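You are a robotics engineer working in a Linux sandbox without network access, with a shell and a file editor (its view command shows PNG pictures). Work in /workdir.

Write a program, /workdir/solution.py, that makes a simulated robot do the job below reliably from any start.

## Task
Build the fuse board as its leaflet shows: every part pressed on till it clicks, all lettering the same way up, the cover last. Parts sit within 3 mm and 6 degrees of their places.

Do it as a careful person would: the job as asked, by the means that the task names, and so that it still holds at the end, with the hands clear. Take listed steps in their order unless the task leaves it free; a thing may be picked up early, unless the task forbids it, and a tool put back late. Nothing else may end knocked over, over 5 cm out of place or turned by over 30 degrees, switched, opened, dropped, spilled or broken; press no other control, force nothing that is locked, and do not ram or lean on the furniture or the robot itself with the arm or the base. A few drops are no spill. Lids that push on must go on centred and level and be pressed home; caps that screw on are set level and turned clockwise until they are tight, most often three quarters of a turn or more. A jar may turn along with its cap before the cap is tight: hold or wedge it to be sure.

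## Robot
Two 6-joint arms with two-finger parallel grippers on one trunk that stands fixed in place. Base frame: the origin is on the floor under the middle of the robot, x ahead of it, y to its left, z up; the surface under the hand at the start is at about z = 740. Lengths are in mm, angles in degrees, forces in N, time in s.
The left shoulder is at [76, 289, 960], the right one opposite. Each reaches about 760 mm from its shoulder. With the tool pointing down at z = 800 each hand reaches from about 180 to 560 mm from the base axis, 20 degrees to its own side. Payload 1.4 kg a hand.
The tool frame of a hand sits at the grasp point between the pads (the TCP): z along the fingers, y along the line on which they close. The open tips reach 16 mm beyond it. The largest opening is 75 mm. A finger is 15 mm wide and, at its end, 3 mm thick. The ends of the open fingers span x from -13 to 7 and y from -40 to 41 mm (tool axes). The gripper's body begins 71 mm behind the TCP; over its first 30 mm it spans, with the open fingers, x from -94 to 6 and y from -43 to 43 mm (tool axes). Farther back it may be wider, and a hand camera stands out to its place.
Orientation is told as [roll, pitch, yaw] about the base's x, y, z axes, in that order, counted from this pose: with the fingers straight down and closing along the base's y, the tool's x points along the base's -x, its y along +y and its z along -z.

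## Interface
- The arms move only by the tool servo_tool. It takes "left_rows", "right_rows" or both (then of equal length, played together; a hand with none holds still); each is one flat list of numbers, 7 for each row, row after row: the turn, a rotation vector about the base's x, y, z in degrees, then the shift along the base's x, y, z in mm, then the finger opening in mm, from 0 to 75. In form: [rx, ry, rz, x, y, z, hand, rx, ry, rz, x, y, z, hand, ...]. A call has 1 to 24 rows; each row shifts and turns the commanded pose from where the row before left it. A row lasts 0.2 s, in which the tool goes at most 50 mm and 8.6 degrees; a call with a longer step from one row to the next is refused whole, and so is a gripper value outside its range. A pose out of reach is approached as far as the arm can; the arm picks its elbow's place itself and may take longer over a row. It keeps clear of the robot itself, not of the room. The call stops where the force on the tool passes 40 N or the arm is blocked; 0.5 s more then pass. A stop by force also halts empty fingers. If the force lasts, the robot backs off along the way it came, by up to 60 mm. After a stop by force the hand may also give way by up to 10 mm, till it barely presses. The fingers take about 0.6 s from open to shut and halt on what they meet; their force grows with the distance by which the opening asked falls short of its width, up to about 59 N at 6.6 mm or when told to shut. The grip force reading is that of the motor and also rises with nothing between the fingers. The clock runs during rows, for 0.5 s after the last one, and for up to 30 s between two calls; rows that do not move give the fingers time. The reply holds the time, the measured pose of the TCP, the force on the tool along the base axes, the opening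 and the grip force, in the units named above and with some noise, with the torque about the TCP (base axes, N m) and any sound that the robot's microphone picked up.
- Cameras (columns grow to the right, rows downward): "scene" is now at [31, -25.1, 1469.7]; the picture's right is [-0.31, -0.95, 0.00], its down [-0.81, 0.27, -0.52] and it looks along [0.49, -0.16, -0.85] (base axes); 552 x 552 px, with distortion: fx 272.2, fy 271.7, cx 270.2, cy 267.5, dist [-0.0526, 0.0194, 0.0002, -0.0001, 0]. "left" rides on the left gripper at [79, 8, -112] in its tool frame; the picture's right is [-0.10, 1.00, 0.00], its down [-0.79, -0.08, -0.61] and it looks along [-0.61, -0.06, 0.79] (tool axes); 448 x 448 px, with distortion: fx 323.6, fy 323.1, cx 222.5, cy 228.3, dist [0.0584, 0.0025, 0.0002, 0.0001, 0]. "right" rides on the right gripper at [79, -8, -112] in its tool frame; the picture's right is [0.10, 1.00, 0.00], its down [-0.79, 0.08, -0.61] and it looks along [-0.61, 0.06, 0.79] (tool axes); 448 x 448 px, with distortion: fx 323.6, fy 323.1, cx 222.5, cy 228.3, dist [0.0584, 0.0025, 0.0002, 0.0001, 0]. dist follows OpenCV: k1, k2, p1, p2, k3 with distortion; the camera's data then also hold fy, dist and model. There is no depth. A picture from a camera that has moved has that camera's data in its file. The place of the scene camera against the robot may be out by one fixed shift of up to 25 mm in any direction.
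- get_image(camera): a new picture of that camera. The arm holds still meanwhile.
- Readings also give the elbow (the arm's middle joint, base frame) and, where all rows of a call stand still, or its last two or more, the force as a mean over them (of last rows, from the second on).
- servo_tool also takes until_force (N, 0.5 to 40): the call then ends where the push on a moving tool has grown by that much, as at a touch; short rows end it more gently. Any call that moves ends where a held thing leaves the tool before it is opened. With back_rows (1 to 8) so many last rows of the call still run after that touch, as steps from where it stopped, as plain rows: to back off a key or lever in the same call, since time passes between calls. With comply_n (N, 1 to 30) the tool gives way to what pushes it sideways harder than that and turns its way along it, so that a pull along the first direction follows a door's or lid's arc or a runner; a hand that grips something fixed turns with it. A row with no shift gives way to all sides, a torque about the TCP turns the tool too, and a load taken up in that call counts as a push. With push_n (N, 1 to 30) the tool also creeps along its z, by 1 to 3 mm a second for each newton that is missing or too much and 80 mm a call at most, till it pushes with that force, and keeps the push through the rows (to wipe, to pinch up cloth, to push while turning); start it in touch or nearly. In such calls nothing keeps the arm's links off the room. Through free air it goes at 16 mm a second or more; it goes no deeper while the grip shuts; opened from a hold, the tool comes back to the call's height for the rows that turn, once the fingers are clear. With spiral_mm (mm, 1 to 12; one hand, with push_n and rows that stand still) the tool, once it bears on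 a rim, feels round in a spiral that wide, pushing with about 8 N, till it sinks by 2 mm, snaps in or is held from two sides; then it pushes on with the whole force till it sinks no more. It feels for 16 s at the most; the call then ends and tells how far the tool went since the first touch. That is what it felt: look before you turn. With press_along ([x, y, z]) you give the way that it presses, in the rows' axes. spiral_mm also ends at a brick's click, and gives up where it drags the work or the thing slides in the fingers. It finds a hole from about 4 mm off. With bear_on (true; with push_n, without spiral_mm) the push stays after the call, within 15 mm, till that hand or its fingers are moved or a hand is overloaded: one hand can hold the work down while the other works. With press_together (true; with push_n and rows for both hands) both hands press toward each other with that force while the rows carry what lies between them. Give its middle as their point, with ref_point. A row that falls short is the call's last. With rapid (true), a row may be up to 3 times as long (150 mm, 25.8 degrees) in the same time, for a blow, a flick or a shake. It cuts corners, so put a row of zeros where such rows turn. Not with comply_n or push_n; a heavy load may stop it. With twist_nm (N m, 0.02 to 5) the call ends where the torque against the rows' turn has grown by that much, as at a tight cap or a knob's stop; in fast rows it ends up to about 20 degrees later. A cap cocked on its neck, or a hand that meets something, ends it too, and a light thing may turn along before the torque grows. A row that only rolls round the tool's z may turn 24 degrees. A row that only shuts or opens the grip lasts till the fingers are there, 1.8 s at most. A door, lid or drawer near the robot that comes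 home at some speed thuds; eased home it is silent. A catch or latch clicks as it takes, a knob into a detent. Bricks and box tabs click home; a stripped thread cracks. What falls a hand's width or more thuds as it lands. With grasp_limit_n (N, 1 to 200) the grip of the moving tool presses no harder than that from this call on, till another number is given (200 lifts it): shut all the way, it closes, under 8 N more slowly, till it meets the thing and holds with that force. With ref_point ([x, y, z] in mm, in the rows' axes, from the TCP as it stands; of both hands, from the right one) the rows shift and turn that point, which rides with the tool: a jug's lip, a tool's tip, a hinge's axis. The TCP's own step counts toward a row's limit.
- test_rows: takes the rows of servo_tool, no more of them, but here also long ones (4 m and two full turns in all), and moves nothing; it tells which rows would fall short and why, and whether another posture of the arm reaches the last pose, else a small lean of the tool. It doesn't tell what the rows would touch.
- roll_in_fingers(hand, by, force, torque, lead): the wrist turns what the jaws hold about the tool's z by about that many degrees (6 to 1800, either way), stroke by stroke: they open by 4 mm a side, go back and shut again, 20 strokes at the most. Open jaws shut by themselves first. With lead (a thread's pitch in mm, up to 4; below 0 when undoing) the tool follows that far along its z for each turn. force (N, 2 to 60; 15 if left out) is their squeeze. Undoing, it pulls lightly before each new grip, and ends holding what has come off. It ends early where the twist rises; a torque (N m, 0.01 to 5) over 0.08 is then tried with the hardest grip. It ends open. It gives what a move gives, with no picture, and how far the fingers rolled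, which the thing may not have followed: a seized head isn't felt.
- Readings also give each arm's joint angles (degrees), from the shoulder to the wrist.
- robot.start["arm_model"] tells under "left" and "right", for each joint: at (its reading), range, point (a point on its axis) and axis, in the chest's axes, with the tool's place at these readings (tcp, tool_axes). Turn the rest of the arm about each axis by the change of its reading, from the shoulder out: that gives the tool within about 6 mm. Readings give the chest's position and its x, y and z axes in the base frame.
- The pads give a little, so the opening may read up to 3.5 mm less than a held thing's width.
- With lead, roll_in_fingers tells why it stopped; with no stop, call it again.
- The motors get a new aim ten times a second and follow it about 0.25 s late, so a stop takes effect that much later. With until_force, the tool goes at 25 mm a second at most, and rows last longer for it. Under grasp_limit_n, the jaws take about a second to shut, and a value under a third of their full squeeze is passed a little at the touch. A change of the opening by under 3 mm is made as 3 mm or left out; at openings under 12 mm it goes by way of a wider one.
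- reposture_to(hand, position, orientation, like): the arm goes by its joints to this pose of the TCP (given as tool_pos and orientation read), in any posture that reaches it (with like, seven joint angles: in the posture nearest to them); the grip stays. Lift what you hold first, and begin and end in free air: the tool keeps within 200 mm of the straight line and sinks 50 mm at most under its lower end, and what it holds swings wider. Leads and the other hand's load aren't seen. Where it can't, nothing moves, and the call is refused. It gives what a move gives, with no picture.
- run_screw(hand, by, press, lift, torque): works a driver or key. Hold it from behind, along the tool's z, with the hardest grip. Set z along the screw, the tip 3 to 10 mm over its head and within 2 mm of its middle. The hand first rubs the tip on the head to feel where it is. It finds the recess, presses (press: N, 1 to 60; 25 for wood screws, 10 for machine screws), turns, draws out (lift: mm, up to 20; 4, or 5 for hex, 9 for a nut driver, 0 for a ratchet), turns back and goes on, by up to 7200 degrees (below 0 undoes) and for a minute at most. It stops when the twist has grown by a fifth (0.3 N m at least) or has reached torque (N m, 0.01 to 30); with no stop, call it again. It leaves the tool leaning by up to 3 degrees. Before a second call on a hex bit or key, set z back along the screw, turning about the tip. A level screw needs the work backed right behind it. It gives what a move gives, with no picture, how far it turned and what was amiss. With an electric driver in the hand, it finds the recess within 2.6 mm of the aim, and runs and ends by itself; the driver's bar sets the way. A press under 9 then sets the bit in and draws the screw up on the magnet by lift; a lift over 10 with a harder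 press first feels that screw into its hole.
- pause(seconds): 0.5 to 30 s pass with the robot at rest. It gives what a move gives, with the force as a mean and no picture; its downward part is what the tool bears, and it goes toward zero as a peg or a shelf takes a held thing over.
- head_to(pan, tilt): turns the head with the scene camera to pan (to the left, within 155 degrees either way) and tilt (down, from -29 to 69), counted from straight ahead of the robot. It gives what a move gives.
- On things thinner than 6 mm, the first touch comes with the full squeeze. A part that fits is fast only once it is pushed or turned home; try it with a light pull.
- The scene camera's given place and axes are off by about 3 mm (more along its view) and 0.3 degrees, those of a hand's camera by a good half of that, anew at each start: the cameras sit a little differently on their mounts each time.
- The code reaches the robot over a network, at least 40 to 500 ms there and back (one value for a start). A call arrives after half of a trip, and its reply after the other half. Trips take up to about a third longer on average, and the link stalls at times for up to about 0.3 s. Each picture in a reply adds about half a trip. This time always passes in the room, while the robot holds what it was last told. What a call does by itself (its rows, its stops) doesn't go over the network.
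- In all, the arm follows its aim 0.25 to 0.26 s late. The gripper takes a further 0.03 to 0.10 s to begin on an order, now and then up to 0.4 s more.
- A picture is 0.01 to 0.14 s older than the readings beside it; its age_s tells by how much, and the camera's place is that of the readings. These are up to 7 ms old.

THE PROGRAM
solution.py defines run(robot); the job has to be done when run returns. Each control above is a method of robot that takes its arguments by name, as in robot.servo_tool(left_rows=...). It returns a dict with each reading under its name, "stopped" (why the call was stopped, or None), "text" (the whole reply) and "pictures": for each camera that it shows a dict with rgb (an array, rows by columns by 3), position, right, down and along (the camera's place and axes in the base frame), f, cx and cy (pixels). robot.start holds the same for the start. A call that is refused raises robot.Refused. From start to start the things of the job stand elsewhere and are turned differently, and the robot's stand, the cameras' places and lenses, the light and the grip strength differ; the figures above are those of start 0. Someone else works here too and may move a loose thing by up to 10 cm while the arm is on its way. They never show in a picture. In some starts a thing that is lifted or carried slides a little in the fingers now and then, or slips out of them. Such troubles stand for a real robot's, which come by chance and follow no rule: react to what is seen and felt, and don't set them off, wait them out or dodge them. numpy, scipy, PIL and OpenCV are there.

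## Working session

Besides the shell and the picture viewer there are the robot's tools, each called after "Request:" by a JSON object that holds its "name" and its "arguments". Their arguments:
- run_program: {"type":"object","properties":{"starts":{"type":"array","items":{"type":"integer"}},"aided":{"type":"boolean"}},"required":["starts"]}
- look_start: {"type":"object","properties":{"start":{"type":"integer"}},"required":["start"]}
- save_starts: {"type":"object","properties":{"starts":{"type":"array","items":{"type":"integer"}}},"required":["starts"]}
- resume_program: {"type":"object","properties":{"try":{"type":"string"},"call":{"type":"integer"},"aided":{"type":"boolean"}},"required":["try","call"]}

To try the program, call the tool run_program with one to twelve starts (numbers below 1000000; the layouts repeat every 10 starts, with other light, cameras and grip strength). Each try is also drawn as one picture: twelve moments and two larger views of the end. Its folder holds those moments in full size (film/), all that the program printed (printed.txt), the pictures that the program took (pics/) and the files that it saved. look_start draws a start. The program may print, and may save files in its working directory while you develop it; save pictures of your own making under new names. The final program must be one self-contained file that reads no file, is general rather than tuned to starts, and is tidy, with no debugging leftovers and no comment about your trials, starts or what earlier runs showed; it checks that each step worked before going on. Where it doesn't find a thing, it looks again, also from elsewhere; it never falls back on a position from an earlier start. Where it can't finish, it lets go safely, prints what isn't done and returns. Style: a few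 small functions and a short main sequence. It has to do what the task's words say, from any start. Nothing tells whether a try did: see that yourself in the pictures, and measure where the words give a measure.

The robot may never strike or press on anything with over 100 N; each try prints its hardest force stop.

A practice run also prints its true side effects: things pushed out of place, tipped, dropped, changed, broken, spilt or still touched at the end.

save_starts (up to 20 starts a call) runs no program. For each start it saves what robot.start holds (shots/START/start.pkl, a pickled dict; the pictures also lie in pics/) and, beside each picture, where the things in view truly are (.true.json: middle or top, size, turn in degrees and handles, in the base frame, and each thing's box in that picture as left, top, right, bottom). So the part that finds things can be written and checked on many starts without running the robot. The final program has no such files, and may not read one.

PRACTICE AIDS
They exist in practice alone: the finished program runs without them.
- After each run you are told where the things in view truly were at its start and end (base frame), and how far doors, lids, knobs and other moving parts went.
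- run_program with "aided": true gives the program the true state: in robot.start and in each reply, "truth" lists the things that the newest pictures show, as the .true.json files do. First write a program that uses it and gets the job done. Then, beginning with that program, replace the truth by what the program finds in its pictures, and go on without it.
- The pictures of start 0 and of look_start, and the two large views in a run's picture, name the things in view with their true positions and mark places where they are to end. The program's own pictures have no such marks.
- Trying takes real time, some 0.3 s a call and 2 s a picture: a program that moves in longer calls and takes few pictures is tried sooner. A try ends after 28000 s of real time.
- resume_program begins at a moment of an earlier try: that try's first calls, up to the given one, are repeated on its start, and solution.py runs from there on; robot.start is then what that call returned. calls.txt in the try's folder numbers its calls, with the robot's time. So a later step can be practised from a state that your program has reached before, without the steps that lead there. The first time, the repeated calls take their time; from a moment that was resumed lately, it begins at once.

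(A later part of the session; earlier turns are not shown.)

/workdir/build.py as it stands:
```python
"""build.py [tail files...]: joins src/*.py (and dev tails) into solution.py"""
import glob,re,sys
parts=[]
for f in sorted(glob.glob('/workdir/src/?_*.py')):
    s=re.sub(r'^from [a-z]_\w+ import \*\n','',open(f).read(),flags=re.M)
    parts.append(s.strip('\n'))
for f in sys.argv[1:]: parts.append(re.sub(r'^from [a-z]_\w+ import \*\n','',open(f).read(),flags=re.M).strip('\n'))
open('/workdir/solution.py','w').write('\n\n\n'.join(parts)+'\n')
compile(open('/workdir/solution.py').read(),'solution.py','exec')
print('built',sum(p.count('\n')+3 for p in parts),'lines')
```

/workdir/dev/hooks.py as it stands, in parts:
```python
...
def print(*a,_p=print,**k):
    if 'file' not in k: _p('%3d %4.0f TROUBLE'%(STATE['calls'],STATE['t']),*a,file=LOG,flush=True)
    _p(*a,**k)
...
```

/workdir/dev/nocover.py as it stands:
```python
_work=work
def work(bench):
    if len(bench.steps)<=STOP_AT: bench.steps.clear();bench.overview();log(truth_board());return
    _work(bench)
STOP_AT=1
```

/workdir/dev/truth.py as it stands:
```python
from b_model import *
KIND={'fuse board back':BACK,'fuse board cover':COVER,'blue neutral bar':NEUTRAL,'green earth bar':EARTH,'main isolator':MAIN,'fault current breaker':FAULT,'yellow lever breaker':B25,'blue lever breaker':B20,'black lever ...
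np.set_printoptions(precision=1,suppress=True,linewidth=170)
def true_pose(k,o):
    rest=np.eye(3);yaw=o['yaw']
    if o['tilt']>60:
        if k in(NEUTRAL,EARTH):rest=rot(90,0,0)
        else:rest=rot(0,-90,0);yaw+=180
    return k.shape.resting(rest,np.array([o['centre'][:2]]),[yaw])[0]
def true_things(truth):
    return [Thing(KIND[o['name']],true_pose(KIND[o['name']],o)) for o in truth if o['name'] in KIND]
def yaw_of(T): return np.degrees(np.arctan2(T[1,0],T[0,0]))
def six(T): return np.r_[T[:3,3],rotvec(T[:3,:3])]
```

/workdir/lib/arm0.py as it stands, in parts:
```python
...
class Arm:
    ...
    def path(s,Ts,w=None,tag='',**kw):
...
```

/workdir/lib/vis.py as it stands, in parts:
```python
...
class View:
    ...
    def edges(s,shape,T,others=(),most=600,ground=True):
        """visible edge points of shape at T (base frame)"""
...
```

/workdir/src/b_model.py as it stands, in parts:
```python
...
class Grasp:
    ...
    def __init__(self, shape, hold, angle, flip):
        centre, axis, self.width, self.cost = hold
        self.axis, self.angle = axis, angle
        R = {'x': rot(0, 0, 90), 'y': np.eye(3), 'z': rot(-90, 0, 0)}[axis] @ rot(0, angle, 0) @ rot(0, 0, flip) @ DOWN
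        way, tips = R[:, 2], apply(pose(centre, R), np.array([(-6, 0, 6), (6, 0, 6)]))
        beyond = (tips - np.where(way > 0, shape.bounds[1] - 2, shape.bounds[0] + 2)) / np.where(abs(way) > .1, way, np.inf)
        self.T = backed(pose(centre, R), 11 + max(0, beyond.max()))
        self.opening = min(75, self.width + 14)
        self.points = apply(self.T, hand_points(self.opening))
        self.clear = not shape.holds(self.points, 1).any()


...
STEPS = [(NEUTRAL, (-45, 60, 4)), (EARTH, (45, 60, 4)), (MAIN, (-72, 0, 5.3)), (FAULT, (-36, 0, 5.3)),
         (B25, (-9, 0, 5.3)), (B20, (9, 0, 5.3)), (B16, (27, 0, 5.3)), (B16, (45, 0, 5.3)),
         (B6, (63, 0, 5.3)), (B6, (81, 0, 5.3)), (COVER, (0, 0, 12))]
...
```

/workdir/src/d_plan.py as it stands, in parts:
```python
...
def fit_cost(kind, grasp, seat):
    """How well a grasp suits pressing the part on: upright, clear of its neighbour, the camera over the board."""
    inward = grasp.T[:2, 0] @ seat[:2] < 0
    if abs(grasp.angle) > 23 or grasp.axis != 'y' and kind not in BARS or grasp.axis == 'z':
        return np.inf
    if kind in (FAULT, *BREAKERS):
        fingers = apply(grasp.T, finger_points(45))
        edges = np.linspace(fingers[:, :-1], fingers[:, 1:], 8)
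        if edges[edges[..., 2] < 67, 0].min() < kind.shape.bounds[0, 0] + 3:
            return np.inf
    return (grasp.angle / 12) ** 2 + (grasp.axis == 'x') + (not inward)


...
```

```bash
cd /workdir; cat src/c_vision.py src/d_find.py; cat tplan.py; cat dev/x2.py; ls runs
```

```text
from b_model import *
# ---------------------------------------------------------------- pictures and fitting a shape to their edges

CONTRAST = np.array([1, 3, 1.5], np.float32)


class View:
    """An undistorted picture as log brightness, greenness and warmth; the hand in it is masked."""

    def __init__(self, picture, tool=None, opening=75):
        self.focal = np.array([picture['f'], picture.get('fy', picture['f'])])
        self.centre, self.size = np.array([picture['cx'], picture['cy']]), np.array(picture['rgb'].shape[1::-1])
        lens = np.vstack([np.column_stack([np.diag(self.focal), self.centre]), (0, 0, 1)])
        source, _ = cv2.initUndistortRectifyMap(lens, np.array(picture.get('dist', np.zeros(5)), float), None, lens,
                                                tuple(self.size), cv2.CV_32FC2)
        rgb = cv2.remap(np.array(picture['rgb']), source, None, cv2.INTER_CUBIC, borderMode=cv2.BORDER_REPLICATE)
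        r, g, b = cv2.split(np.log(np.float32(rgb) + 10))
        self.tints = cv2.merge([.3 * r + .5 * g + .2 * b, g - (r + b) / 2, (r - b) / 2])
        u, _, v = np.linalg.svd(np.column_stack([picture['right'], picture['down'], picture['along']]))
        self.T, self.slopes = pose(picture['position'], u @ v), {}
        free = np.uint8(((source > 3) & (source < self.size - 4)).all(-1))
        if tool is not None:
            free[325:] = 0
            for finger in self.project(tool, finger_points(opening)):
                for sections in zip(finger, finger[1:]):
                    cv2.fillConvexPoly(free, cv2.convexHull(np.int32(np.vstack(sections).round())), 0)
        self.free = cv2.erode(free, np.ones((7, 7), np.uint8)) > 0

    def pixels(self, points):
        return points[..., :2] / np.maximum(points[..., 2:], 1) * self.focal + self.centre

    def project(self, T, points):
        return self.pixels(apply(inv(self.T) @ T, points))

    def rays(self, pixels):
        return unit(np.concatenate([(pixels - self.centre) / self.focal, np.ones(pixels.shape[:-1] + (1,))], -1))

    def spots(self, pixels, height):
        """Where the rays of pixels meet a level."""
        rays = self.rays(pixels) @ self.T[:3, :3].T
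        return self.T[:2, 3] + rays[..., :2] * (height - self.T[2, 3]) / rays[..., 2:]

    def at(self, image, pixels):
        index = np.clip(pixels.round(), 0, self.size - 1).astype(int)
        return image[index[..., 1], index[..., 0]]

    def gradient(self, blur):
        if blur not in self.slopes:
            smooth = np.dstack([cv2.GaussianBlur(self.tints[..., 0], (0, 0), blur),
                                cv2.GaussianBlur(self.tints[..., 1:], (0, 0), max(blur, 1.2))]) * CONTRAST
            self.slopes[blur] = [cv2.Sobel(smooth, -1, *d, scale=max(blur, 1) / 8) * self.free[..., None]
                                 for d in ((1, 0), (0, 1))]
        return self.slopes[blur]


def colour_steps(view, scene, pixels, normals):
    """The change of tint that the shapes should show across pixels, and whether its sign of brightness is sure."""
    rays = view.rays(np.vstack([pixels + .9 * normals, pixels - .9 * normals]))
    depth, colour, facing = np.full(len(rays), 1e4), np.zeros(len(rays), int), np.tile(view.T[2, :3], (len(rays), 1))
    for shape, T in scene:
        hit = shape.cast(T, rays)
        nearer = hit[0] < depth
        depth[nearer], colour[nearer], facing[nearer] = (h[nearer] for h in hit)
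    lit = TINTS[colour] - np.outer(1 - np.clip(facing @ view.T[2, :3], 0, 1), (.6, 0, 0))
    step, gap, turn, outline = (np.subtract(*np.split(a, 2)) for a in (lit * CONTRAST, depth, facing, np.sign(colour)))
    bend = (abs(turn).sum(1) > .5) | (abs(gap) > 4)
    sure = (abs(step[:, 0]) > .4) & (outline == 0)
    step[:, 0] = np.where(sure, step[:, 0], np.where(outline, .4, .3 * bend + abs(step[:, 0])))
    return step, sure


def thinned(index, most):
    return index if len(index) <= most else index[np.linspace(0, len(index) - 1, most).astype(int)]


def ranked(fits):
    return sorted(fits, key=lambda fit: -fit[0])


def bell(steps, width):
    return np.exp(-.5 * (steps / width) ** 2)


class Guess:
    """A pose, and how far it may be off along and about the axes of a frame."""

    def __init__(self, T, frame, doubt):
        self.T, self.frame, self.certainty = T, frame, np.array(doubt, float) ** -2

    def moved(self, change):
        return self.frame @ pose(change[:3], rot(*change[3:])) @ inv(self.frame) @ self.T

    def surprise(self, change):
        return change ** 2 @ self.certainty * .004


class Edges:
    """The points on a shape's edges that a view should show, and the search for them in the picture."""

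    def __init__(self, view, shape, T, others=(), most=600):
        scene = [(s, inv(view.T) @ U) for s, U in [(shape, T), *others]]
        points, ways = apply(scene[0][1], shape.points), shape.ways @ scene[0][1][:3, :3].T
        shown = thinned(np.flatnonzero((points[:, 2] > 30) & view.at(view.free, view.pixels(points))), 5 * most)
        for s, U in scene:
            shown = shown[s.cast(U, unit(points[shown]), .05)[0] > norm(points[shown], axis=1) - .6]
        pixels = view.pixels(points[shown])
        normals = unit(view.pixels(points[shown] + ways[shown]) - pixels)[:, ::-1] * (-1, 1)
        step, sure = colour_steps(view, scene, pixels, normals)
        kept = thinned(np.flatnonzero(norm(step, axis=1) > .15), most)
        self.view, self.points, self.sure = view, shape.points[shown[kept]], sure[kept]
        self.normals, self.step = np.float32(normals[kept]), np.float32(unit(step[kept]))
        # Edges that crowd together, or that run the way of many others, count for less.
        gaps, alike = np.float32(pixels[kept] - pixels[kept, None]), abs(self.normals @ self.normals.T) ** 8
        crowd = (alike * bell(norm(gaps, axis=-1), 5) * bell(np.einsum('ijk,ik->ij', gaps, self.normals), 1.5)).sum(1)
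        weight = np.minimum(norm(step[kept], axis=1), .6 + .5 * norm(step[kept, 1:], axis=1)) * 4 / crowd
        self.vote = weight / np.sqrt(alike @ weight + 5)
        self.vote /= self.vote.sum() + 1

    def place(self, guess, change):
        """The points' pixels under a change of pose, and how fast each part of the change moves them across."""
        pixels, *varied = (self.view.project(guess.moved(change + d), self.points) for d in .01 * np.eye(7, 6, -1))
        return pixels, ((np.array(varied) - pixels) * self.normals).sum(-1) / .01

    def answer(self, pixels, blur):
        """How well, and how strongly, the picture shows each edge at the pixels tried for it."""
        gx, gy = (cv2.remap(g, np.float32(pixels), None, cv2.INTER_LINEAR) for g in self.view.gradient(blur))
        across = gx * self.normals[:, :1, None] + gy * self.normals[:, 1:, None]
        across[~self.sure, :, 0] = abs(across[~self.sure, :, 0])
        strength = np.einsum('ijk,ik->ij', across, self.step)
        return strength / np.sqrt(np.einsum('ijk,ijk->ij', gx, gx) + np.einsum('ijk,ijk->ij', gy, gy) + .0012), strength

    def peaks(self, pixels, reach):
        """Steps across the edges, and the votes of the picture's edges that lie at them."""
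        steps = np.arange(-reach, reach + .1, .5)
        likeness, strength = self.answer(pixels[:, None] + steps[:, None] * self.normals[:, None], .8)
        peak = strength >= cv2.dilate(strength, np.ones((1, 5)))
        return steps, peak * likeness ** 2 * np.sqrt(np.clip(strength / .1, 0, 1.5)) * self.vote[:, None]

    def score(self, T):
        steps, votes = self.peaks(self.view.project(T, self.points), 3)
        return (votes @ bell(steps, .8)).sum()

    def slides(self, guess, span):
        """The likeliest changes of pose, found by sliding the edges over the picture by up to `span` pixels."""
        (pixels, rates), ticks = self.place(guess, np.zeros(6)), np.arange(-span, span + 1, 2.0)
        grid = np.stack(np.meshgrid(ticks, ticks), -1)
        scores = (self.vote @ self.answer(pixels[:, None] + grid.reshape(-1, 2), 2)[0]).reshape(len(ticks), -1)
        tops = scores >= cv2.dilate(scores, np.ones((5, 5)))
        solver = inv(rates @ rates.T + len(pixels) * np.diag(guess.certainty)) @ rates @ self.normals
        return [solver @ slide for slide in grid[tops][np.argsort(-scores[tops])[:3]]]

    def anneal(self, guess, change, reach):
        """The change of pose near the given one that gets the most votes, by a search from coarse to fine."""
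        pixels, rates = self.place(guess, change)
        steps, votes = self.peaks(pixels, 2 * reach)
        rng, tries, rows = np.random.default_rng(0), np.zeros((1, 6)), np.arange(len(votes)) * len(steps)
        for blur in np.geomspace(reach / 2, .6, 8):
            scatter = inv(rates @ rates.T / len(votes) * 4 / blur ** 2 + np.diag(guess.certainty))
            tries = np.vstack([tries, rng.choice(tries, 1200) + rng.multivariate_normal(np.zeros(6), scatter, 1200)])
            soft = votes @ bell(steps - steps[:, None], max(.8, .6 * blur))
            columns = np.clip(2 * (tries @ rates - steps[0]) + .5, 0, len(steps) - 1).astype(int)
            tries = tries[np.argsort(guess.surprise(change + tries) - soft.take(rows + columns).sum(1))[:40]]
        return change + tries[0]

    def refine(self, guess, change):
        """The change of pose after pulling the edges onto the nearest ones in the picture."""
        pixels, rates = self.place(guess, change)
        (steps, votes), more = self.peaks(pixels, 4), np.zeros(6)
        for blur in (1.2, 1, .8, .7, .7, .7):
            pull = 200 * votes * bell(steps - (more @ rates)[:, None], blur)
            more = np.linalg.solve(rates * pull.sum(1) @ rates.T + np.diag(guess.certainty),
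                                   rates @ pull @ steps - guess.certainty * change)
        return change + more


def match(view, shape, guess, span, others=()):
    """The score (about 0.6 if good, under 0.25 if not) and pose of the best fit within `span` pixels of the guess."""
    first, fits = Edges(view, shape, guess.T, others, 250), [(0, guess.T)]
    if len(first.points) >= 12:
        for start in first.slides(guess, span) if span > 10 else [np.zeros(6)]:
            change = first.anneal(guess, start, min(span, 10))
            edges = Edges(view, shape, guess.moved(change), others, 500)
            if len(edges.points) >= 12:
                change = edges.refine(guess, edges.anneal(guess, change, 4))
                fits.append((edges.score(guess.moved(change)) - guess.surprise(change), guess.moved(change)))
    return ranked(fits)[0]
from c_vision import *
# ---------------------------------------------------------------- finding things by their colours

MIDDLE = np.array([400, -170])


MARKER = Shape(box(25, 25, 25, "white"), 30)


class Paint:
    """For each colour, how much more each pixel of a view looks like it than like the bare table."""

    def __init__(self, view):
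        tints = cv2.GaussianBlur(view.tints, (0, 0), .6)
        light, green, warm = cv2.split(tints)
        plain = tints[view.free & (light > 3.8) & (abs(green - .1) < .04) & (abs(warm) < .2)]
        if len(plain) < 1000:
            raise Trouble('the table is not in view')
        tints -= np.float32([np.percentile(plain[:, 0], 75), *np.median(plain[:, 1:], 0)])
        maps = []
        for tint in np.float32(TINTS):
            darker, hue = tint[0] - tints[..., 0], tint[1:]
            share = np.clip(tints[..., 1:] @ hue / (hue @ hue + 1e-6), .55, 1.3)
            off = (tints[..., 1:] - share[..., None] * hue) / (np.float32((.025, .06)) + .1 * norm(hue))
            maps.append(bell(norm(off, axis=-1), 1) * bell(np.maximum(darker / 1.1, -darker / .35), 1))
        self.view, self.table = view, maps[0] > .25
        self.maps = (np.array(maps) - maps[0]) * view.free
        self.maps[0] = (np.minimum(3 * maps[0], 1.5) - .5) * view.free
        self.taken, self.shaded = np.zeros(self.table.shape, np.uint8), tints[..., 0] < -.9
        self.lit = np.uint8((maps[0] > .6) & (tints[..., 0] > -.4))

    def top(self):
        """The pixels within the table's outline."""
        lit = np.argwhere(cv2.morphologyEx(self.lit, cv2.MORPH_OPEN, np.ones((5, 5))))[:, ::-1]
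        spots = self.view.spots(lit, TABLE)
        near = norm(spots - MIDDLE, axis=1) < 700
        near &= spots[:, 0] > np.percentile(spots[near, 0], 2) - 10
        return cv2.fillConvexPoly(np.zeros_like(self.lit), cv2.convexHull(np.int32(lit[near])), 1)

    def claim(self, shape, T):
        """Takes the pixels of a thing that is known out of the search."""
        for corners in self.view.project(T, shape.corners):
            cv2.fillConvexPoly(self.taken, cv2.convexHull(np.int32(corners.round())), 1)
        self.maps[:, self.taken > 0] = 0

    def slide(self, shape, T, span, fine, evenness=.4):
        """The best score and pose of a shape that is shifted over the table by up to `span`."""
        view = self.view
        outline = view.project(T, shape.rim)
        low, high = outline.min(0), outline.max(0)
        pitch = max(1, np.sqrt(np.prod(high - low)) / fine)
        ring = 1 + fine // 14
        grid = np.stack(np.meshgrid(*(np.arange(a - ring * pitch, b + ring * pitch, pitch) for a, b in zip(low, high))), -1)
        depth, colour, _ = shape.cast(inv(view.T) @ T, view.rays(grid.reshape(-1, 2)))
        inside = np.isfinite(depth)
        around = cv2.dilate(np.uint8(inside).reshape(grid.shape[:2]), np.ones((2 * ring + 1,) * 2)).ravel() > inside
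        colour, used = colour * inside, inside | around
        weight = np.where(inside, (np.bincount(colour)[colour] + 8.0) ** -evenness, 0)
        weight = (.7 * weight / (weight.sum() + 1e-9) + .3 * around / (around.sum() + 1))[used]
        middle, ticks = apply(T, shape.mid), np.linspace(-span, span, 2 * int(np.ceil(span * fine / shape.size)) + 1)
        shifts = np.stack(np.meshgrid(ticks, ticks, [0]), -1).reshape(-1, 3)
        slides = view.project(pose(middle), shifts) - view.project(pose(), middle)
        places = np.int32(grid.reshape(-1, 2)[used].round())[:, None] + np.int32(slides.round())
        columns, rows = (np.clip(places[..., k], 0, view.size[k] - 1) for k in (0, 1))
        scores = weight @ self.maps.take((colour[used, None] * view.size[1] + rows) * view.size[0] + columns)
        return scores.max(), pose(shifts[scores.argmax()]) @ T

    def search(self, kind, spot, span):
        """Scores and poses of a kind near a spot: for each face it may rest on and each yaw that does well."""
        found, spots = [], np.tile(spot, (len(kind.yaws), 1))
        for rest in kind.rests:
            tries = [self.slide(kind.shape, T, span, 14) for T in kind.shape.resting(rest, spots, kind.yaws)]
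            scores = np.array([score for score, _ in tries])
            tops = np.flatnonzero((scores >= np.roll(scores, 1)) & (scores >= np.roll(scores, -1)))
            found += [tries[k] for k in tops[np.argsort(-scores[tops])[:2]]]
        return found

    def polish(self, shape, T):
        middle = apply(T, shape.mid)
        turned = (nudged(T, np.r_[0, 0, 0, 0, 0, turn], middle) for turn in (-8, -4, 0, 4, 8))
        return ranked(self.slide(shape, U, shape.size / 12, 30) for U in turned)[0]


def find(paint, kind):
    """The score and pose of a big thing in the head camera's picture."""
    spots = spread(np.array([170, -640]), np.array([850, 330]), 150)
    found = [fit for spot in spots for fit in paint.search(kind, spot, 80)]
    found = [paint.polish(kind.shape, T) for _, T in ranked(found)[:6]]
    return paint.polish(kind.shape, ranked(found)[0][1])


def blobs(paint):
    """Spots on the table where the head camera's picture shows something small, the likeliest first."""
    loose = np.float32(~paint.table & (paint.taken == 0)) * paint.top()
    likely = cv2.GaussianBlur(paint.maps[1:].max(0) * loose, (0, 0), 3) - cv2.GaussianBlur(loose, (0, 0), 16)
    rows, columns = np.nonzero((likely >= cv2.dilate(likely, np.ones((9, 9)))) & (likely > .12))
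    spots = paint.view.spots(np.column_stack([columns, rows]), TABLE + 25)
    outside = np.maximum(norm(spots - MIDDLE, axis=1) - 480, spots[:, 1] - 200).clip(0)
    return [spot for _, spot in ranked(zip(likely[rows, columns] - outside / 200, spots)) if norm(spot - MIDDLE) < 600]


def identify(view, kinds, spot, span, known=()):
    """The score, pose and kind of the thing that a hand's camera shows near a spot, other than the known ones."""
    paint, fits = Paint(view), [(0, None, None)]
    found = [(*paint.polish(kind.shape, T), kind) for kind in kinds for _, T in ranked(paint.search(kind, spot, span))[:3]]
    found = [fit for fit in found if all(norm(Thing(fit[2], fit[1]).spot - other.spot) > 22 for other in known)]
    for rough, T, kind in found:
        if rough > ranked(found)[0][0] - .2:
            edges, T = match(view, kind.shape, Guess(T, pose(apply(T, kind.shape.mid)), (10, 10, 7, 2.5, 2.5, 4)), 8)
            fallen = kind in BREAKERS and T[2, 2] < .5
            fits.append(((edges + paint.slide(kind.shape, T, 0, 80, .85)[0]) / 2 - .08 * fallen, T, kind))
    return ranked(fits)[0]
import sys;sys.path[:0]=['/workdir/src','/workdir/dev']
import time
from i_main import *
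from show import gathered,view_of,true_things,yaw_of,pickle
shifts=pickle.load(open('/workdir/dev/shifts.pkl','rb'))
def bench_of(s):
    e=gathered(s)[0];b=Bench.__new__(Bench);b.things=true_things(e['truth']);b.back=BACK
    v=view_of(e);v.T[:3,3]+=shifts[s];P=Paint(v)
    if not any(t.kind is LEAFLET for t in b.things): b.things.append(Thing(LEAFLET,find(P,LEAFLET)[1]))
    b.track(P);b.chart(P);return b
def check(b,m):
    g=m.grasp;U=backed(m.thing.T@g.T,75);n=''
    try:
        route(m.side,PARK[m.side],U,hand_points(g.opening),b.ground())
        if not m.final: route(m.side,lifted(m.side,m.thing.T@g.T,30)[-1],raised(m.goal@g.T,25),np.vstack([hand_points(0),apply(inv(g.T),m.thing.shape.rim)]),b.ground(m.thing))
    except Trouble as e: n=' NOROUTE'
    return n
if __name__=='__main__':
  for s in map(int,sys.argv[1:]):
    b=bench_of(20+s);board=b.board
    m=plan_back(board,b.ground(board))
    print('== layout',s,len(b.things),'unhandy %.1f'%unhandy(board.T),(m.goal[:2,3].round(),round(yaw_of(m.goal)),'%.1f'%unhandy(m.goal),check(b,m)) if m else '')
    if m: board.T=m.goal
    for kind,seat in STEPS:
        line='';t0=time.time()
        for n in range(6):
            try: m=next_move(b,kind,seat)
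            except Trouble as e: line+=' NONE';break
            g=m.grasp;t=m.thing;lean=lambda T:np.degrees(np.arccos(-(T@g.T)[2,2].clip(-1,1)))
            if n==0:line='%s %.1f:'%(t.spot.round(),m.cost)
            line+=' [%s%s %s%+.0f %.0f/%.0f%s%s]'%('' if t.kind is kind else t.kind.name[:5]+' ',m.side[0],g.axis,g.angle,lean(t.T),lean(m.goal),'' if m.final else ' to %d,%d'%tuple(m.goal[:2,3]),check(b,m))
            t.T=m.goal
            if m.final:break
        b.things.remove(t if t.kind is kind and t in b.things else [t for t in b.things if t.kind is kind][0]);board.shape=Shape(board.shape.boxes+shifted(kind.shape.boxes,seat),30)
        if n>1 or 'NO' in line or kind is COVER and n: print('  %-8s'%kind.name[:8],line,'%.1fs'%(time.time()-t0))
WAYS=dict(
 A=[(6,0,24,0,1.5,0,0,0),(0,0,23,0,1.5,-.5,0,0),(0,-2.5,9,5,1.5,-.5,0,0),(0,-2.5,4,5,1,-.5,0,-.5),(0,.5,3.5,5,1,-.5,2,-.7),(0,0,1.5,0,0,-.5,1.5,-2),(0,0,1.5,0,0,0,0,-3)],
 B=[(6,0,24,0,1.5,0,0,0),(0,0,23,0,1.5,-.5,0,0),(0,-2.5,9,5,1.5,-.5,0,0),(0,-2.5,4.5,5,1,-.5,0,0),(0,.5,3.5,5,1,-.5,1,-.3),(0,0,1.5,0,0,-.5,1,-1.5),(0,0,1.5,0,0,0,0,-3)])
def slide(self,way):
    steps=[step for a,b in itertools.pairwise(way) for step in np.linspace(a,b,4)[1:]]
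    point=(self.T@self.seat)[:3,3]
    return self.arm.follow([joints_for(self.arm.side,self.tool(*s[:5]))+self.arm.torque_shift(self.board.T[:3,:3]@s[5:],point) for s in steps],0)
def insert(bench,arm,goal):
    global VERBOSE
    VERBOSE=0
    fit, ground = Fit(bench, arm, goal), bench.ground()
    start=np.array(WAYS['A'][0][:5],float)
    above = start + (0, 0, max(10, 8 - ground.clearance(apply(goal, arm.held[0].shape.rim), 16) - start[2]), 0, 0)
    arm.travel(fit.tool(*above), ground)
    fit.look()
    arm.line(fit.tool(*above))
    np.set_printoptions(precision=2)
    x=7
    way=np.array([(x,-2.5,12,5,0,0,0,0),(x,-2.5,4.5,5,0,0,0,0),(x,.5,3.5,5,0,0,1,-.3),(x,0,0,0,0,0,1,-2),(x,0,0,0,0,0,0,-4)],float)
    arm.line(fit.tool(x+2,0,24,0,0));fit.look();arm.line(fit.tool(*way[0][:5]));o=fit.look()
    slide(fit,way);o=fit.look();print(o)
    for goal in (3.6,2.8,2.1,1.4):
        arm.relax();arm.line(fit.tool(o[0],0,2.5,0,0),learn=0);o=fit.look();print('up',o)
        for k in range(30):
            if o[0]<goal: break
            before=arm.T;arm.send([arm.aim+(.08,0,0,0,0,0)])
            if apart(before,arm.T)[0]>.4:o=fit.look()
        ok=fit.press();print(goal,o,ok,fit.look(),truth_board()[-30:])
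        arm.relax();o=fit.look()
        if ok: break
    print('relaxed',fit.look())
    held=arm.held;arm.grip(56);print('open',truth_board()[-30:])
    v=arm.look();T=locate(arm,v,fit.board,fit.T);s,U=match(v,held[0].shape,Guess(T@fit.seat,T@fit.seat,(3,1,1,1,1,1)),8,[(fit.board.shape,T)])
    print(s,six(inv(T@fit.seat)@U),truth_board()[-30:])
    arm.held=None;arm.line(backed(arm.T,35))
    raise SystemExit
002_start1
003_start0
004_start0
005_start4
006_start0
007_start4
008_start12
008_start4
008_start7
009_start4
010_start4
011_start4
012_start4
013_start4
014_start4
015_start20
015_start21
016_start22
016_start23
016_start24
016_start25
016_start26
016_start27
016_start28
016_start29
017_start24
018_start24
019_start24
020_start24
020_start25
021_start28
022_start20
023_start20
024_start28
025_start28
026_start28
027_start28
028_start28
029_start28
030_start28
031_start28
032_start28
033_start20
033_start21
033_start22
```

View /workdir/start0/pics/000_scene.png

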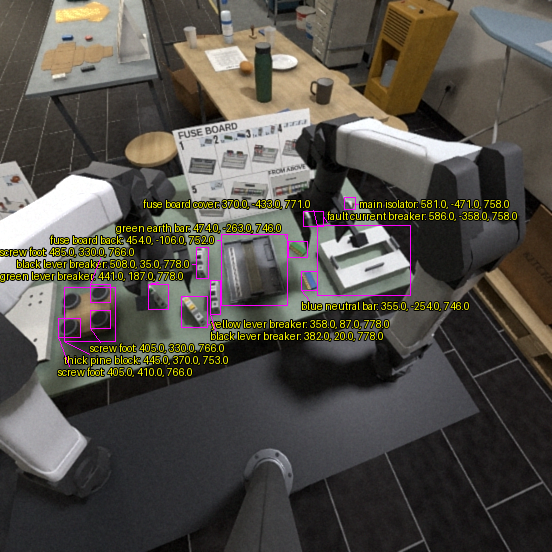

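```bash
cd /workdir; python3 - <<'E'
import re
s=open('src/d_plan.py').read()
s=s.replace("""        if edges[edges[..., 2] < 67, 0].min() < kind.shape.bounds[0, 0] + 3:
            return np.inf""","""        if (edges[edges[..., 2] < 67, 0] < kind.shape.bounds[0, 0] + 3).any():
            return np.inf""")
open('src/d_plan.py','w').write(s)
E
cat > t.py <<'E'
import sys;sys.path[:0]=['/workdir/src','/workdir/dev']
from i_main import *
np.set_printoptions(precision=1,suppress=True,linewidth=170)
for k,seat in STEPS[1:5]+STEPS[-2:]:
    print(k.name,len(k.grasps))
    for g in k.grasps:
        c=fit_cost(k,g,np.array(seat))
        if np.isfinite(c): print('  ',g.axis,g.angle,'tcp',g.T[:3,3],'xaxis',g.T[:3,0],'tipz %.1f'%g.points[:,2].min(),'c %.1f'%(c+g.cost))
E
python3 t.py
```

```text
green earth bar 246
   x -22.5 tcp [-0.  -8.  34.4] xaxis [-0.  -0.9 -0.4] tipz 16.4 c 4.5
   x -22.5 tcp [-0.  -8.  34.4] xaxis [0.  0.9 0.4] tipz 16.4 c 5.5
   x -15.0 tcp [-0.  -6.2 38.1] xaxis [-0.  -1.  -0.3] tipz 20.1 c 2.6
   x -15.0 tcp [-0.  -6.2 38.1] xaxis [0.  1.  0.3] tipz 20.1 c 3.6
   x -7.5 tcp [-0.  -4.2 46.7] xaxis [-0.  -1.  -0.1] tipz 29.0 c 1.4
   x -7.5 tcp [-0.  -4.2 46.7] xaxis [0.  1.  0.1] tipz 29.0 c 2.4
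   x 0.0 tcp [ 0.  0. 26.] xaxis [-0. -1.  0.] tipz 9.0 c 1.0
   x 0.0 tcp [ 0.  0. 26.] xaxis [0. 1. 0.] tipz 9.0 c 2.0
   x 7.5 tcp [ 0.   4.2 46.7] xaxis [-0.  -1.   0.1] tipz 29.0 c 1.4
   x 7.5 tcp [ 0.   4.2 46.7] xaxis [ 0.   1.  -0.1] tipz 29.0 c 2.4
   x 15.0 tcp [ 0.   6.2 38.1] xaxis [-0.  -1.   0.3] tipz 20.1 c 2.6
   x 15.0 tcp [ 0.   6.2 38.1] xaxis [ 0.   1.  -0.3] tipz 20.1 c 3.6
   x 22.5 tcp [ 0.   8.  34.4] xaxis [-0.  -0.9  0.4] tipz 16.4 c 4.5
   x 22.5 tcp [ 0.   8.  34.4] xaxis [ 0.   0.9 -0.4] tipz 16.4 c 5.5
   y -22.5 tcp [-4.2  0.  25.2] xaxis [-0.9  0.  -0.4] tipz 7.2 c 3.5
   y -22.5 tcp [-4.2  0.  25.2] xaxis [ 0.9 -0.   0.4] tipz 7.2 c 4.5
   y -15.0 tcp [-2.8  0.  25.6] xaxis [-1.   0.  -0.3] tipz 7.7 c 1.6
   y -15.0 tcp [-2.8  0.  25.6] xaxis [ 1.  -0.   0.3] tipz 7.7 c 2.6
   y -7.5 tcp [-1.4  0.  25.9] xaxis [-1.   0.  -0.1] tipz 8.3 c 0.4
   y -7.5 tcp [-1.4  0.  25.9] xaxis [ 1.  -0.   0.1] tipz 8.3 c 1.4
   y 0.0 tcp [ 0.  0. 26.] xaxis [-1.  0.  0.] tipz 9.0 c 0.0
   y 0.0 tcp [ 0.  0. 26.] xaxis [ 1. -0.  0.] tipz 9.0 c 1.0
   y 7.5 tcp [ 1.4  0.  25.9] xaxis [-1.   0.   0.1] tipz 8.3 c 0.4
   y 7.5 tcp [ 1.4  0.  25.9] xaxis [ 1.  -0.  -0.1] tipz 8.3 c 1.4
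   y 15.0 tcp [ 2.8  0.  25.6] xaxis [-1.   0.   0.3] tipz 7.7 c 1.6
   y 15.0 tcp [ 2.8  0.  25.6] xaxis [ 1.  -0.  -0.3] tipz 7.7 c 2.6
   y 22.5 tcp [ 4.2  0.  25.2] xaxis [-0.9  0.   0.4] tipz 7.2 c 3.5
   y 22.5 tcp [ 4.2  0.  25.2] xaxis [ 0.9 -0.  -0.4] tipz 7.2 c 4.5
main isolator 426
   y -22.5 tcp [-0.3  0.  67.2] xaxis [-0.9  0.  -0.4] tipz 49.2 c 4.5
   y -22.5 tcp [-0.3  0.  67.2] xaxis [ 0.9 -0.   0.4] tipz 49.2 c 3.5
   y -15.0 tcp [ 1.1  0.  67.6] xaxis [-1.   0.  -0.3] tipz 49.7 c 2.6
   y -15.0 tcp [ 1.1  0.  67.6] xaxis [ 1.  -0.   0.3] tipz 49.7 c 1.6
   y -7.5 tcp [ 2.5  0.  67.9] xaxis [-1.   0.  -0.1] tipz 50.3 c 1.4
   y -7.5 tcp [ 2.5  0.  67.9] xaxis [ 1.  -0.   0.1] tipz 50.3 c 0.4
   y 0.0 tcp [ 4.  0. 68.] xaxis [-1.  0.  0.] tipz 51.0 c 1.0
   y 0.0 tcp [ 4.  0. 68.] xaxis [ 1. -0.  0.] tipz 51.0 c 0.0
   y 7.5 tcp [ 5.4  0.  67.9] xaxis [-1.   0.   0.1] tipz 50.3 c 1.4
   y 7.5 tcp [ 5.4  0.  67.9] xaxis [ 1.  -0.  -0.1] tipz 50.3 c 0.4
   y 15.0 tcp [ 6.8  0.  67.6] xaxis [-1.   0.   0.3] tipz 49.7 c 2.6
   y 15.0 tcp [ 6.8  0.  67.6] xaxis [ 1.  -0.  -0.3] tipz 49.7 c 1.6
   y 22.5 tcp [ 8.2  0.  67.2] xaxis [-0.9  0.   0.4] tipz 49.2 c 4.5
   y 22.5 tcp [ 8.2  0.  67.2] xaxis [ 0.9 -0.  -0.4] tipz 49.2 c 3.5
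   y -22.5 tcp [ 0.8  0.  70.2] xaxis [-0.9  0.  -0.4] tipz 52.2 c 5.5
   y -22.5 tcp [ 0.8  0.  70.2] xaxis [ 0.9 -0.   0.4] tipz 52.2 c 4.5
   y -15.0 tcp [ 2.2  0.  70.6] xaxis [-1.   0.  -0.3] tipz 52.7 c 3.6
   y -15.0 tcp [ 2.2  0.  70.6] xaxis [ 1.  -0.   0.3] tipz 52.7 c 2.6
   y -7.5 tcp [ 3.6  0.  70.9] xaxis [-1.   0.  -0.1] tipz 53.3 c 2.4
   y -7.5 tcp [ 3.6  0.  70.9] xaxis [ 1.  -0.   0.1] tipz 53.3 c 1.4
   y 0.0 tcp [ 5.  0. 71.] xaxis [-1.  0.  0.] tipz 54.0 c 2.0
   y 0.0 tcp [ 5.  0. 71.] xaxis [ 1. -0.  0.] tipz 54.0 c 1.0
   y 7.5 tcp [ 6.4  0.  70.9] xaxis [-1.   0.   0.1] tipz 53.3 c 2.4
   y 7.5 tcp [ 6.4  0.  70.9] xaxis [ 1.  -0.  -0.1] tipz 53.3 c 1.4
   y 15.0 tcp [ 7.8  0.  70.6] xaxis [-1.   0.   0.3] tipz 52.7 c 3.6
   y 15.0 tcp [ 7.8  0.  70.6] xaxis [ 1.  -0.  -0.3] tipz 52.7 c 2.6
   y 22.5 tcp [ 9.2  0.  70.2] xaxis [-0.9  0.   0.4] tipz 52.2 c 5.5
   y 22.5 tcp [ 9.2  0.  70.2] xaxis [ 0.9 -0.  -0.4] tipz 52.2 c 4.5
fault current breaker 426
   y -22.5 tcp [-0.3  0.  67.2] xaxis [-0.9  0.  -0.4] tipz 49.2 c 4.5
   y -15.0 tcp [ 1.1  0.  67.6] xaxis [-1.   0.  -0.3] tipz 49.7 c 2.6
   y -7.5 tcp [ 2.5  0.  67.9] xaxis [-1.   0.  -0.1] tipz 50.3 c 1.4
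   y 0.0 tcp [ 4.  0. 68.] xaxis [-1.  0.  0.] tipz 51.0 c 1.0
   y 0.0 tcp [ 4.  0. 68.] xaxis [ 1. -0.  0.] tipz 51.0 c 0.0
   y 7.5 tcp [ 5.4  0.  67.9] xaxis [-1.   0.   0.1] tipz 50.3 c 1.4
   y 7.5 tcp [ 5.4  0.  67.9] xaxis [ 1.  -0.  -0.1] tipz 50.3 c 0.4
   y 15.0 tcp [ 6.8  0.  67.6] xaxis [-1.   0.   0.3] tipz 49.7 c 2.6
   y 15.0 tcp [ 6.8  0.  67.6] xaxis [ 1.  -0.  -0.3] tipz 49.7 c 1.6
   y 22.5 tcp [ 8.2  0.  67.2] xaxis [-0.9  0.   0.4] tipz 49.2 c 4.5
   y 22.5 tcp [ 8.2  0.  67.2] xaxis [ 0.9 -0.  -0.4] tipz 49.2 c 3.5
   y -22.5 tcp [ 0.8  0.  70.2] xaxis [-0.9  0.  -0.4] tipz 52.2 c 5.5
   y -15.0 tcp [ 2.2  0.  70.6] xaxis [-1.   0.  -0.3] tipz 52.7 c 3.6
   y -7.5 tcp [ 3.6  0.  70.9] xaxis [-1.   0.  -0.1] tipz 53.3 c 2.4
   y -7.5 tcp [ 3.6  0.  70.9] xaxis [ 1.  -0.   0.1] tipz 53.3 c 1.4
   y 0.0 tcp [ 5.  0. 71.] xaxis [-1.  0.  0.] tipz 54.0 c 2.0
   y 0.0 tcp [ 5.  0. 71.] xaxis [ 1. -0.  0.] tipz 54.0 c 1.0
   y 7.5 tcp [ 6.4  0.  70.9] xaxis [-1.   0.   0.1] tipz 53.3 c 2.4
   y 7.5 tcp [ 6.4  0.  70.9] xaxis [ 1.  -0.  -0.1] tipz 53.3 c 1.4
   y 15.0 tcp [ 7.8  0.  70.6] xaxis [-1.   0.   0.3] tipz 52.7 c 3.6
   y 15.0 tcp [ 7.8  0.  70.6] xaxis [ 1.  -0.  -0.3] tipz 52.7 c 2.6
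   y 22.5 tcp [ 9.2  0.  70.2] xaxis [-0.9  0.   0.4] tipz 52.2 c 5.5
   y 22.5 tcp [ 9.2  0.  70.2] xaxis [ 0.9 -0.  -0.4] tipz 52.2 c 4.5
yellow breaker 446
   y -7.5 tcp [-1.4  0.  82.2] xaxis [-1.   0.  -0.1] tipz 64.6 c 1.4
   y 0.0 tcp [ 2.  0. 68.] xaxis [-1.  0.  0.] tipz 51.0 c 1.0
   y 7.5 tcp [ 3.4  0.  67.9] xaxis [-1.   0.   0.1] tipz 50.3 c 1.4
   y 15.0 tcp [ 4.8  0.  67.6] xaxis [-1.   0.   0.3] tipz 49.7 c 2.6
   y -22.5 tcp [-5.2  0.  84.7] xaxis [-0.9  0.  -0.4] tipz 66.7 c 5.5
   y -22.5 tcp [-5.2  0.  84.7] xaxis [ 0.9 -0.   0.4] tipz 66.7 c 4.5
   y -15.0 tcp [-3.4  0.  91.3] xaxis [-1.   0.  -0.3] tipz 73.4 c 3.6
   y -15.0 tcp [-3.4  0.  91.3] xaxis [ 1.  -0.   0.3] tipz 73.4 c 2.6
   y -7.5 tcp [ -1.4   0.  108.4] xaxis [-1.   0.  -0.1] tipz 90.7 c 2.4
   y -7.5 tcp [ -1.4   0.  108.4] xaxis [ 1.  -0.   0.1] tipz 90.7 c 1.4
   y 0.0 tcp [ 5.  0. 71.] xaxis [-1.  0.  0.] tipz 54.0 c 2.0
   y 7.5 tcp [ 6.4  0.  70.9] xaxis [-1.   0.   0.1] tipz 53.3 c 2.4
   y 15.0 tcp [ 7.8  0.  70.6] xaxis [-1.   0.   0.3] tipz 52.7 c 3.6
   y 22.5 tcp [ 9.2  0.  70.2] xaxis [-0.9  0.   0.4] tipz 52.2 c 5.5
   y 22.5 tcp [ 9.2  0.  70.2] xaxis [ 0.9 -0.  -0.4] tipz 52.2 c 4.5
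green breaker 446
   y -7.5 tcp [-1.4  0.  82.2] xaxis [-1.   0.  -0.1] tipz 64.6 c 0.4
   y 0.0 tcp [ 2.  0. 68.] xaxis [-1.  0.  0.] tipz 51.0 c 0.0
   y 7.5 tcp [ 3.4  0.  67.9] xaxis [-1.   0.   0.1] tipz 50.3 c 0.4
   y 15.0 tcp [ 4.8  0.  67.6] xaxis [-1.   0.   0.3] tipz 49.7 c 1.6
   y -22.5 tcp [-5.2  0.  84.7] xaxis [-0.9  0.  -0.4] tipz 66.7 c 4.5
   y -22.5 tcp [-5.2  0.  84.7] xaxis [ 0.9 -0.   0.4] tipz 66.7 c 5.5
   y -15.0 tcp [-3.4  0.  91.3] xaxis [-1.   0.  -0.3] tipz 73.4 c 2.6
   y -15.0 tcp [-3.4  0.  91.3] xaxis [ 1.  -0.   0.3] tipz 73.4 c 3.6
   y -7.5 tcp [ -1.4   0.  108.4] xaxis [-1.   0.  -0.1] tipz 90.7 c 1.4
   y -7.5 tcp [ -1.4   0.  108.4] xaxis [ 1.  -0.   0.1] tipz 90.7 c 2.4
   y 0.0 tcp [ 5.  0. 71.] xaxis [-1.  0.  0.] tipz 54.0 c 1.0
   y 7.5 tcp [ 6.4  0.  70.9] xaxis [-1.   0.   0.1] tipz 53.3 c 1.4
   y 15.0 tcp [ 7.8  0.  70.6] xaxis [-1.   0.   0.3] tipz 52.7 c 2.6
   y 22.5 tcp [ 9.2  0.  70.2] xaxis [-0.9  0.   0.4] tipz 52.2 c 4.5
   y 22.5 tcp [ 9.2  0.  70.2] xaxis [ 0.9 -0.  -0.4] tipz 52.2 c 5.5
cover 44
   y -22.5 tcp [ -4.2 -53.   66.2] xaxis [-0.9  0.  -0.4] tipz 48.2 c 4.5
   y -22.5 tcp [ -4.2 -53.   66.2] xaxis [ 0.9 -0.   0.4] tipz 48.2 c 4.5
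   y -15.0 tcp [ -2.8 -53.   66.6] xaxis [-1.   0.  -0.3] tipz 48.7 c 2.6
   y -15.0 tcp [ -2.8 -53.   66.6] xaxis [ 1.  -0.   0.3] tipz 48.7 c 2.6
   y -7.5 tcp [ -1.4 -53.   66.9] xaxis [-1.   0.  -0.1] tipz 49.3 c 1.4
   y -7.5 tcp [ -1.4 -53.   66.9] xaxis [ 1.  -0.   0.1] tipz 49.3 c 1.4
   y 0.0 tcp [  0. -53.  67.] xaxis [-1.  0.  0.] tipz 50.0 c 1.0
   y 0.0 tcp [  0. -53.  67.] xaxis [ 1. -0.  0.] tipz 50.0 c 1.0
   y 7.5 tcp [  1.4 -53.   66.9] xaxis [-1.   0.   0.1] tipz 49.3 c 1.4
   y 7.5 tcp [  1.4 -53.   66.9] xaxis [ 1.  -0.  -0.1] tipz 49.3 c 1.4
   y 15.0 tcp [  2.8 -53.   66.6] xaxis [-1.   0.   0.3] tipz 48.7 c 2.6
   y 15.0 tcp [  2.8 -53.   66.6] xaxis [ 1.  -0.  -0.3] tipz 48.7 c 2.6
   y 22.5 tcp [  4.2 -53.   66.2] xaxis [-0.9  0.   0.4] tipz 48.2 c 4.5
   y 22.5 tcp [  4.2 -53.   66.2] xaxis [ 0.9 -0.  -0.4] tipz 48.2 c 4.5
   y -22.5 tcp [-4.2 53.  66.2] xaxis [-0.9  0.  -0.4] tipz 48.2 c 4.5
   y -22.5 tcp [-4.2 53.  66.2] xaxis [ 0.9 -0.   0.4] tipz 48.2 c 4.5
   y -15.0 tcp [-2.8 53.  66.6] xaxis [-1.   0.  -0.3] tipz 48.7 c 2.6
   y -15.0 tcp [-2.8 53.  66.6] xaxis [ 1.  -0.   0.3] tipz 48.7 c 2.6
   y -7.5 tcp [-1.4 53.  66.9] xaxis [-1.   0.  -0.1] tipz 49.3 c 1.4
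   y -7.5 tcp [-1.4 53.  66.9] xaxis [ 1.  -0.   0.1] tipz 49.3 c 1.4
   y 0.0 tcp [ 0. 53. 67.] xaxis [-1.  0.  0.] tipz 50.0 c 1.0
   y 0.0 tcp [ 0. 53. 67.] xaxis [ 1. -0.  0.] tipz 50.0 c 1.0
   y 7.5 tcp [ 1.4 53.  66.9] xaxis [-1.   0.   0.1] tipz 49.3 c 1.4
   y 7.5 tcp [ 1.4 53.  66.9] xaxis [ 1.  -0.  -0.1] tipz 49.3 c 1.4
   y 15.0 tcp [ 2.8 53.  66.6] xaxis [-1.   0.   0.3] tipz 48.7 c 2.6
   y 15.0 tcp [ 2.8 53.  66.6] xaxis [ 1.  -0.  -0.3] tipz 48.7 c 2.6
   y 22.5 tcp [ 4.2 53.  66.2] xaxis [-0.9  0.   0.4] tipz 48.2 c 4.5
   y 22.5 tcp [ 4.2 53.  66.2] xaxis [ 0.9 -0.  -0.4] tipz 48.2 c 4.5
```

```bash
cd /workdir; sed -i 's/np.where(abs(way) > .1, way, np.inf)/np.where(abs(way) > .48, way, np.inf)/' src/b_model.py; python3 t.py | grep -A14 "yellow"; time python3 tplan.py 0 1 2 3 4 5 6 7 8 9
```

```text
yellow breaker 456
   y 0.0 tcp [ 2.  0. 68.] xaxis [-1.  0.  0.] tipz 51.0 c 1.0
   y 7.5 tcp [ 3.4  0.  67.9] xaxis [-1.   0.   0.1] tipz 50.3 c 1.4
   y 15.0 tcp [ 4.8  0.  67.6] xaxis [-1.   0.   0.3] tipz 49.7 c 2.6
   y -22.5 tcp [ 0.8  0.  70.2] xaxis [-0.9  0.  -0.4] tipz 52.2 c 5.5
   y -15.0 tcp [ 2.2  0.  70.6] xaxis [-1.   0.  -0.3] tipz 52.7 c 3.6
   y -7.5 tcp [ 3.6  0.  70.9] xaxis [-1.   0.  -0.1] tipz 53.3 c 2.4
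   y 0.0 tcp [ 5.  0. 71.] xaxis [-1.  0.  0.] tipz 54.0 c 2.0
   y 7.5 tcp [ 6.4  0.  70.9] xaxis [-1.   0.   0.1] tipz 53.3 c 2.4
   y 15.0 tcp [ 7.8  0.  70.6] xaxis [-1.   0.   0.3] tipz 52.7 c 3.6
   y 22.5 tcp [ 9.2  0.  70.2] xaxis [-0.9  0.   0.4] tipz 52.2 c 5.5
   y 22.5 tcp [ 9.2  0.  70.2] xaxis [ 0.9 -0.  -0.4] tipz 52.2 c 4.5
green breaker 456
   y 0.0 tcp [ 2.  0. 68.] xaxis [-1.  0.  0.] tipz 51.0 c 0.0
   y 7.5 tcp [ 3.4  0.  67.9] xaxis [-1.   0.   0.1] tipz 50.3 c 0.4
== layout 0 13 unhandy 28.3 (array([ 454., -117.]), 108, '1.0', '')
  main iso [ 591. -481.] 31.5: [r z+60 30/30 to 576,-485] [r y+52 37/53 to 538,-265] [r y+8 8/8] 6.1s
  fault cu [ 593. -365.] 30.8: [r z+120 30/30 to 550,-449] [r y+52 37/53 to 509,-274] [r y+0 0/0] 5.1s
== layout 1 13 unhandy 2.4 
  blue neu [ 496. -413.] 18.7: [r x+98 8/8 to 322,-192] [r x+52 37/53 to 338,-58] [r y+8 8/8] 2.8s
  green ea [550. 128.] 18.0: [l x+105 15/15 to 326,-82] [r x+38 52/38 to 326,-218] [r y+0 0/0] 2.8s
  main iso [ 630. -571.] 31.5: [r z+128 38/38 to 559,-580] [r y+45 45/45 to 324,-114] [r y+8 8/8] 5.1s
== layout 2 13 unhandy 8.8 (array([ 493., -152.]), -72, '1.9', '')
  green ea [ 360. -175.] 19.1: [r x+90 0/0 to 316,-16] [r x+45 45/45 to 337,-211] [r x-15 15/15] 2.7s
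  main iso [ 662. -381.] 23.5: [r z+120 30/30 to 563,-516] [r y+52 37/53 to 354,-245] [r y+0 0/0] 4.8s
  fault cu [ 545. -331.] 17.1: [r y+105 15/15 to 353,-247] [r y+45 45/45 to 340,-226] [r y+0 0/0] 4.4s
== layout 3 13 unhandy 23.8 (array([ 453., -175.]), 101, '0.4', '')
  blue neu [ 272. -142.] 18.4: [r x+105 15/15 to 287,-85] [r x+45 45/45 to 296,-129] [r y-8 8/8] 2.7s
  main iso [ 512. -533.] 19.3: [r y+105 15/15 to 290,-260] [r y+60 30/60 to 308,-27] [r y+0 0/0] 4.9s
== layout 4 13 unhandy 10.8 (array([ 368., -134.]), -74, '4.2', '')
  blue neu [230.  21.] 36.1: [l z-22 23/23 to 472,-13] [r x+82 8/8 to 556,-470] [r x+52 37/53 to 507,-515] [r y+8 8/8] 2.9s
  green ea [ 487. -299.] 20.1: [r x+75 15/15 to 564,-476] [r x+38 52/38 to 456,-304] [r y+0 0/0] 2.1s
  main iso [ 483. -407.] 15.4: [r y+90 0/0 to 516,-417] [r y+45 45/45 to 478,-401] [r y+0 0/0] 4.0s
  fault cu [ 521. -143.] 17.0: [r y+105 15/15 to 530,-386] [r y+45 45/45 to 471,-402] [r y+0 0/0] 4.3s
== layout 5 13 unhandy 8.6 (array([ 442., -147.]), 115, '0.1', '')
  blue neu [281.  12.] 21.1: [r z+8 8/8 to 511,-333] [r x+45 45/45 to 541,-352] [r y+8 8/8] 2.7s
  green ea [ 255. -134.] 21.0: [r z+0 0/0 to 499,-330] [r x+45 45/45 to 484,-420] [r y+0 0/0] 2.7s
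  fault cu [ 268. -255.] 22.4: [r y+75 15/15 to 570,-420] [r y+38 52/38 to 493,-405] [r y+0 0/0] 4.1s
== layout 6 13 unhandy 7.5 (array([ 501., -145.]), -76, '2.9', '')
  blue neu [ 309. -216.] 20.2: [r x+82 8/8 to 385,-243] [r x+45 45/45 to 331,-280] [r x-15 15/15] 3.3s
  main iso [ 617. -489.] 24.2: [r z+75 15/15 to 348,-243] [r y+45 45/45 to 341,-167] [r y+8 8/8] 6.0s
== layout 7 13 unhandy 44.7 (array([ 476., -165.]), -78, '0.9', '')
  blue neu [ 333. -211.] 18.1: [r x+98 8/8 to 321,-213] [l x+45 45/45 to 317,77] [r y+0 0/0] 3.8s
  fault cu [ 572. -323.] 18.9: [r y+112 22/23 to 328,-240] [r y+52 37/53 to 320,-31] [r y+0 0/0] 5.5s
== layout 8 13 unhandy 4.0 
  green ea [ 272. -204.] 26.5: [r z+8 8/8 to 527,-428] [r x+38 52/38 to 273,-217] [r y+8 8/8] 2.8s
  main iso [ 546. -509.] 18.2: [r y+112 23/23 to 472,-527] [r y+52 38/53 to 478,-506] [r y+0 0/0] 5.1s
== layout 9 13 unhandy 50.2 (array([ 529., -210.]), 111, '4.5', '')
  blue neu [337. -33.] 15.4: [l x+90 0/0 to 324,-29] [r x+45 45/45 to 339,-5] [r y+0 0/0] 3.3s
  green ea [ 329. -214.] 16.0: [r x+82 8/8 to 368,-22] [r x+45 45/45 to 362,-197] [r y+0 0/0] 3.5s
  fault cu [ 550. -450.] 19.1: [r y+112 23/23 to 349,-250] [r y+45 45/45 to 354,-219] [r y+8 8/8] 6.1s
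real	5m58.733s
user	5m48.288s
sys	0m12.657s
```

```bash
cd /workdir; python3 build.py dev/truth.py dev/hooks.py dev/nocover.py
```

```text
built 1351 lines
```

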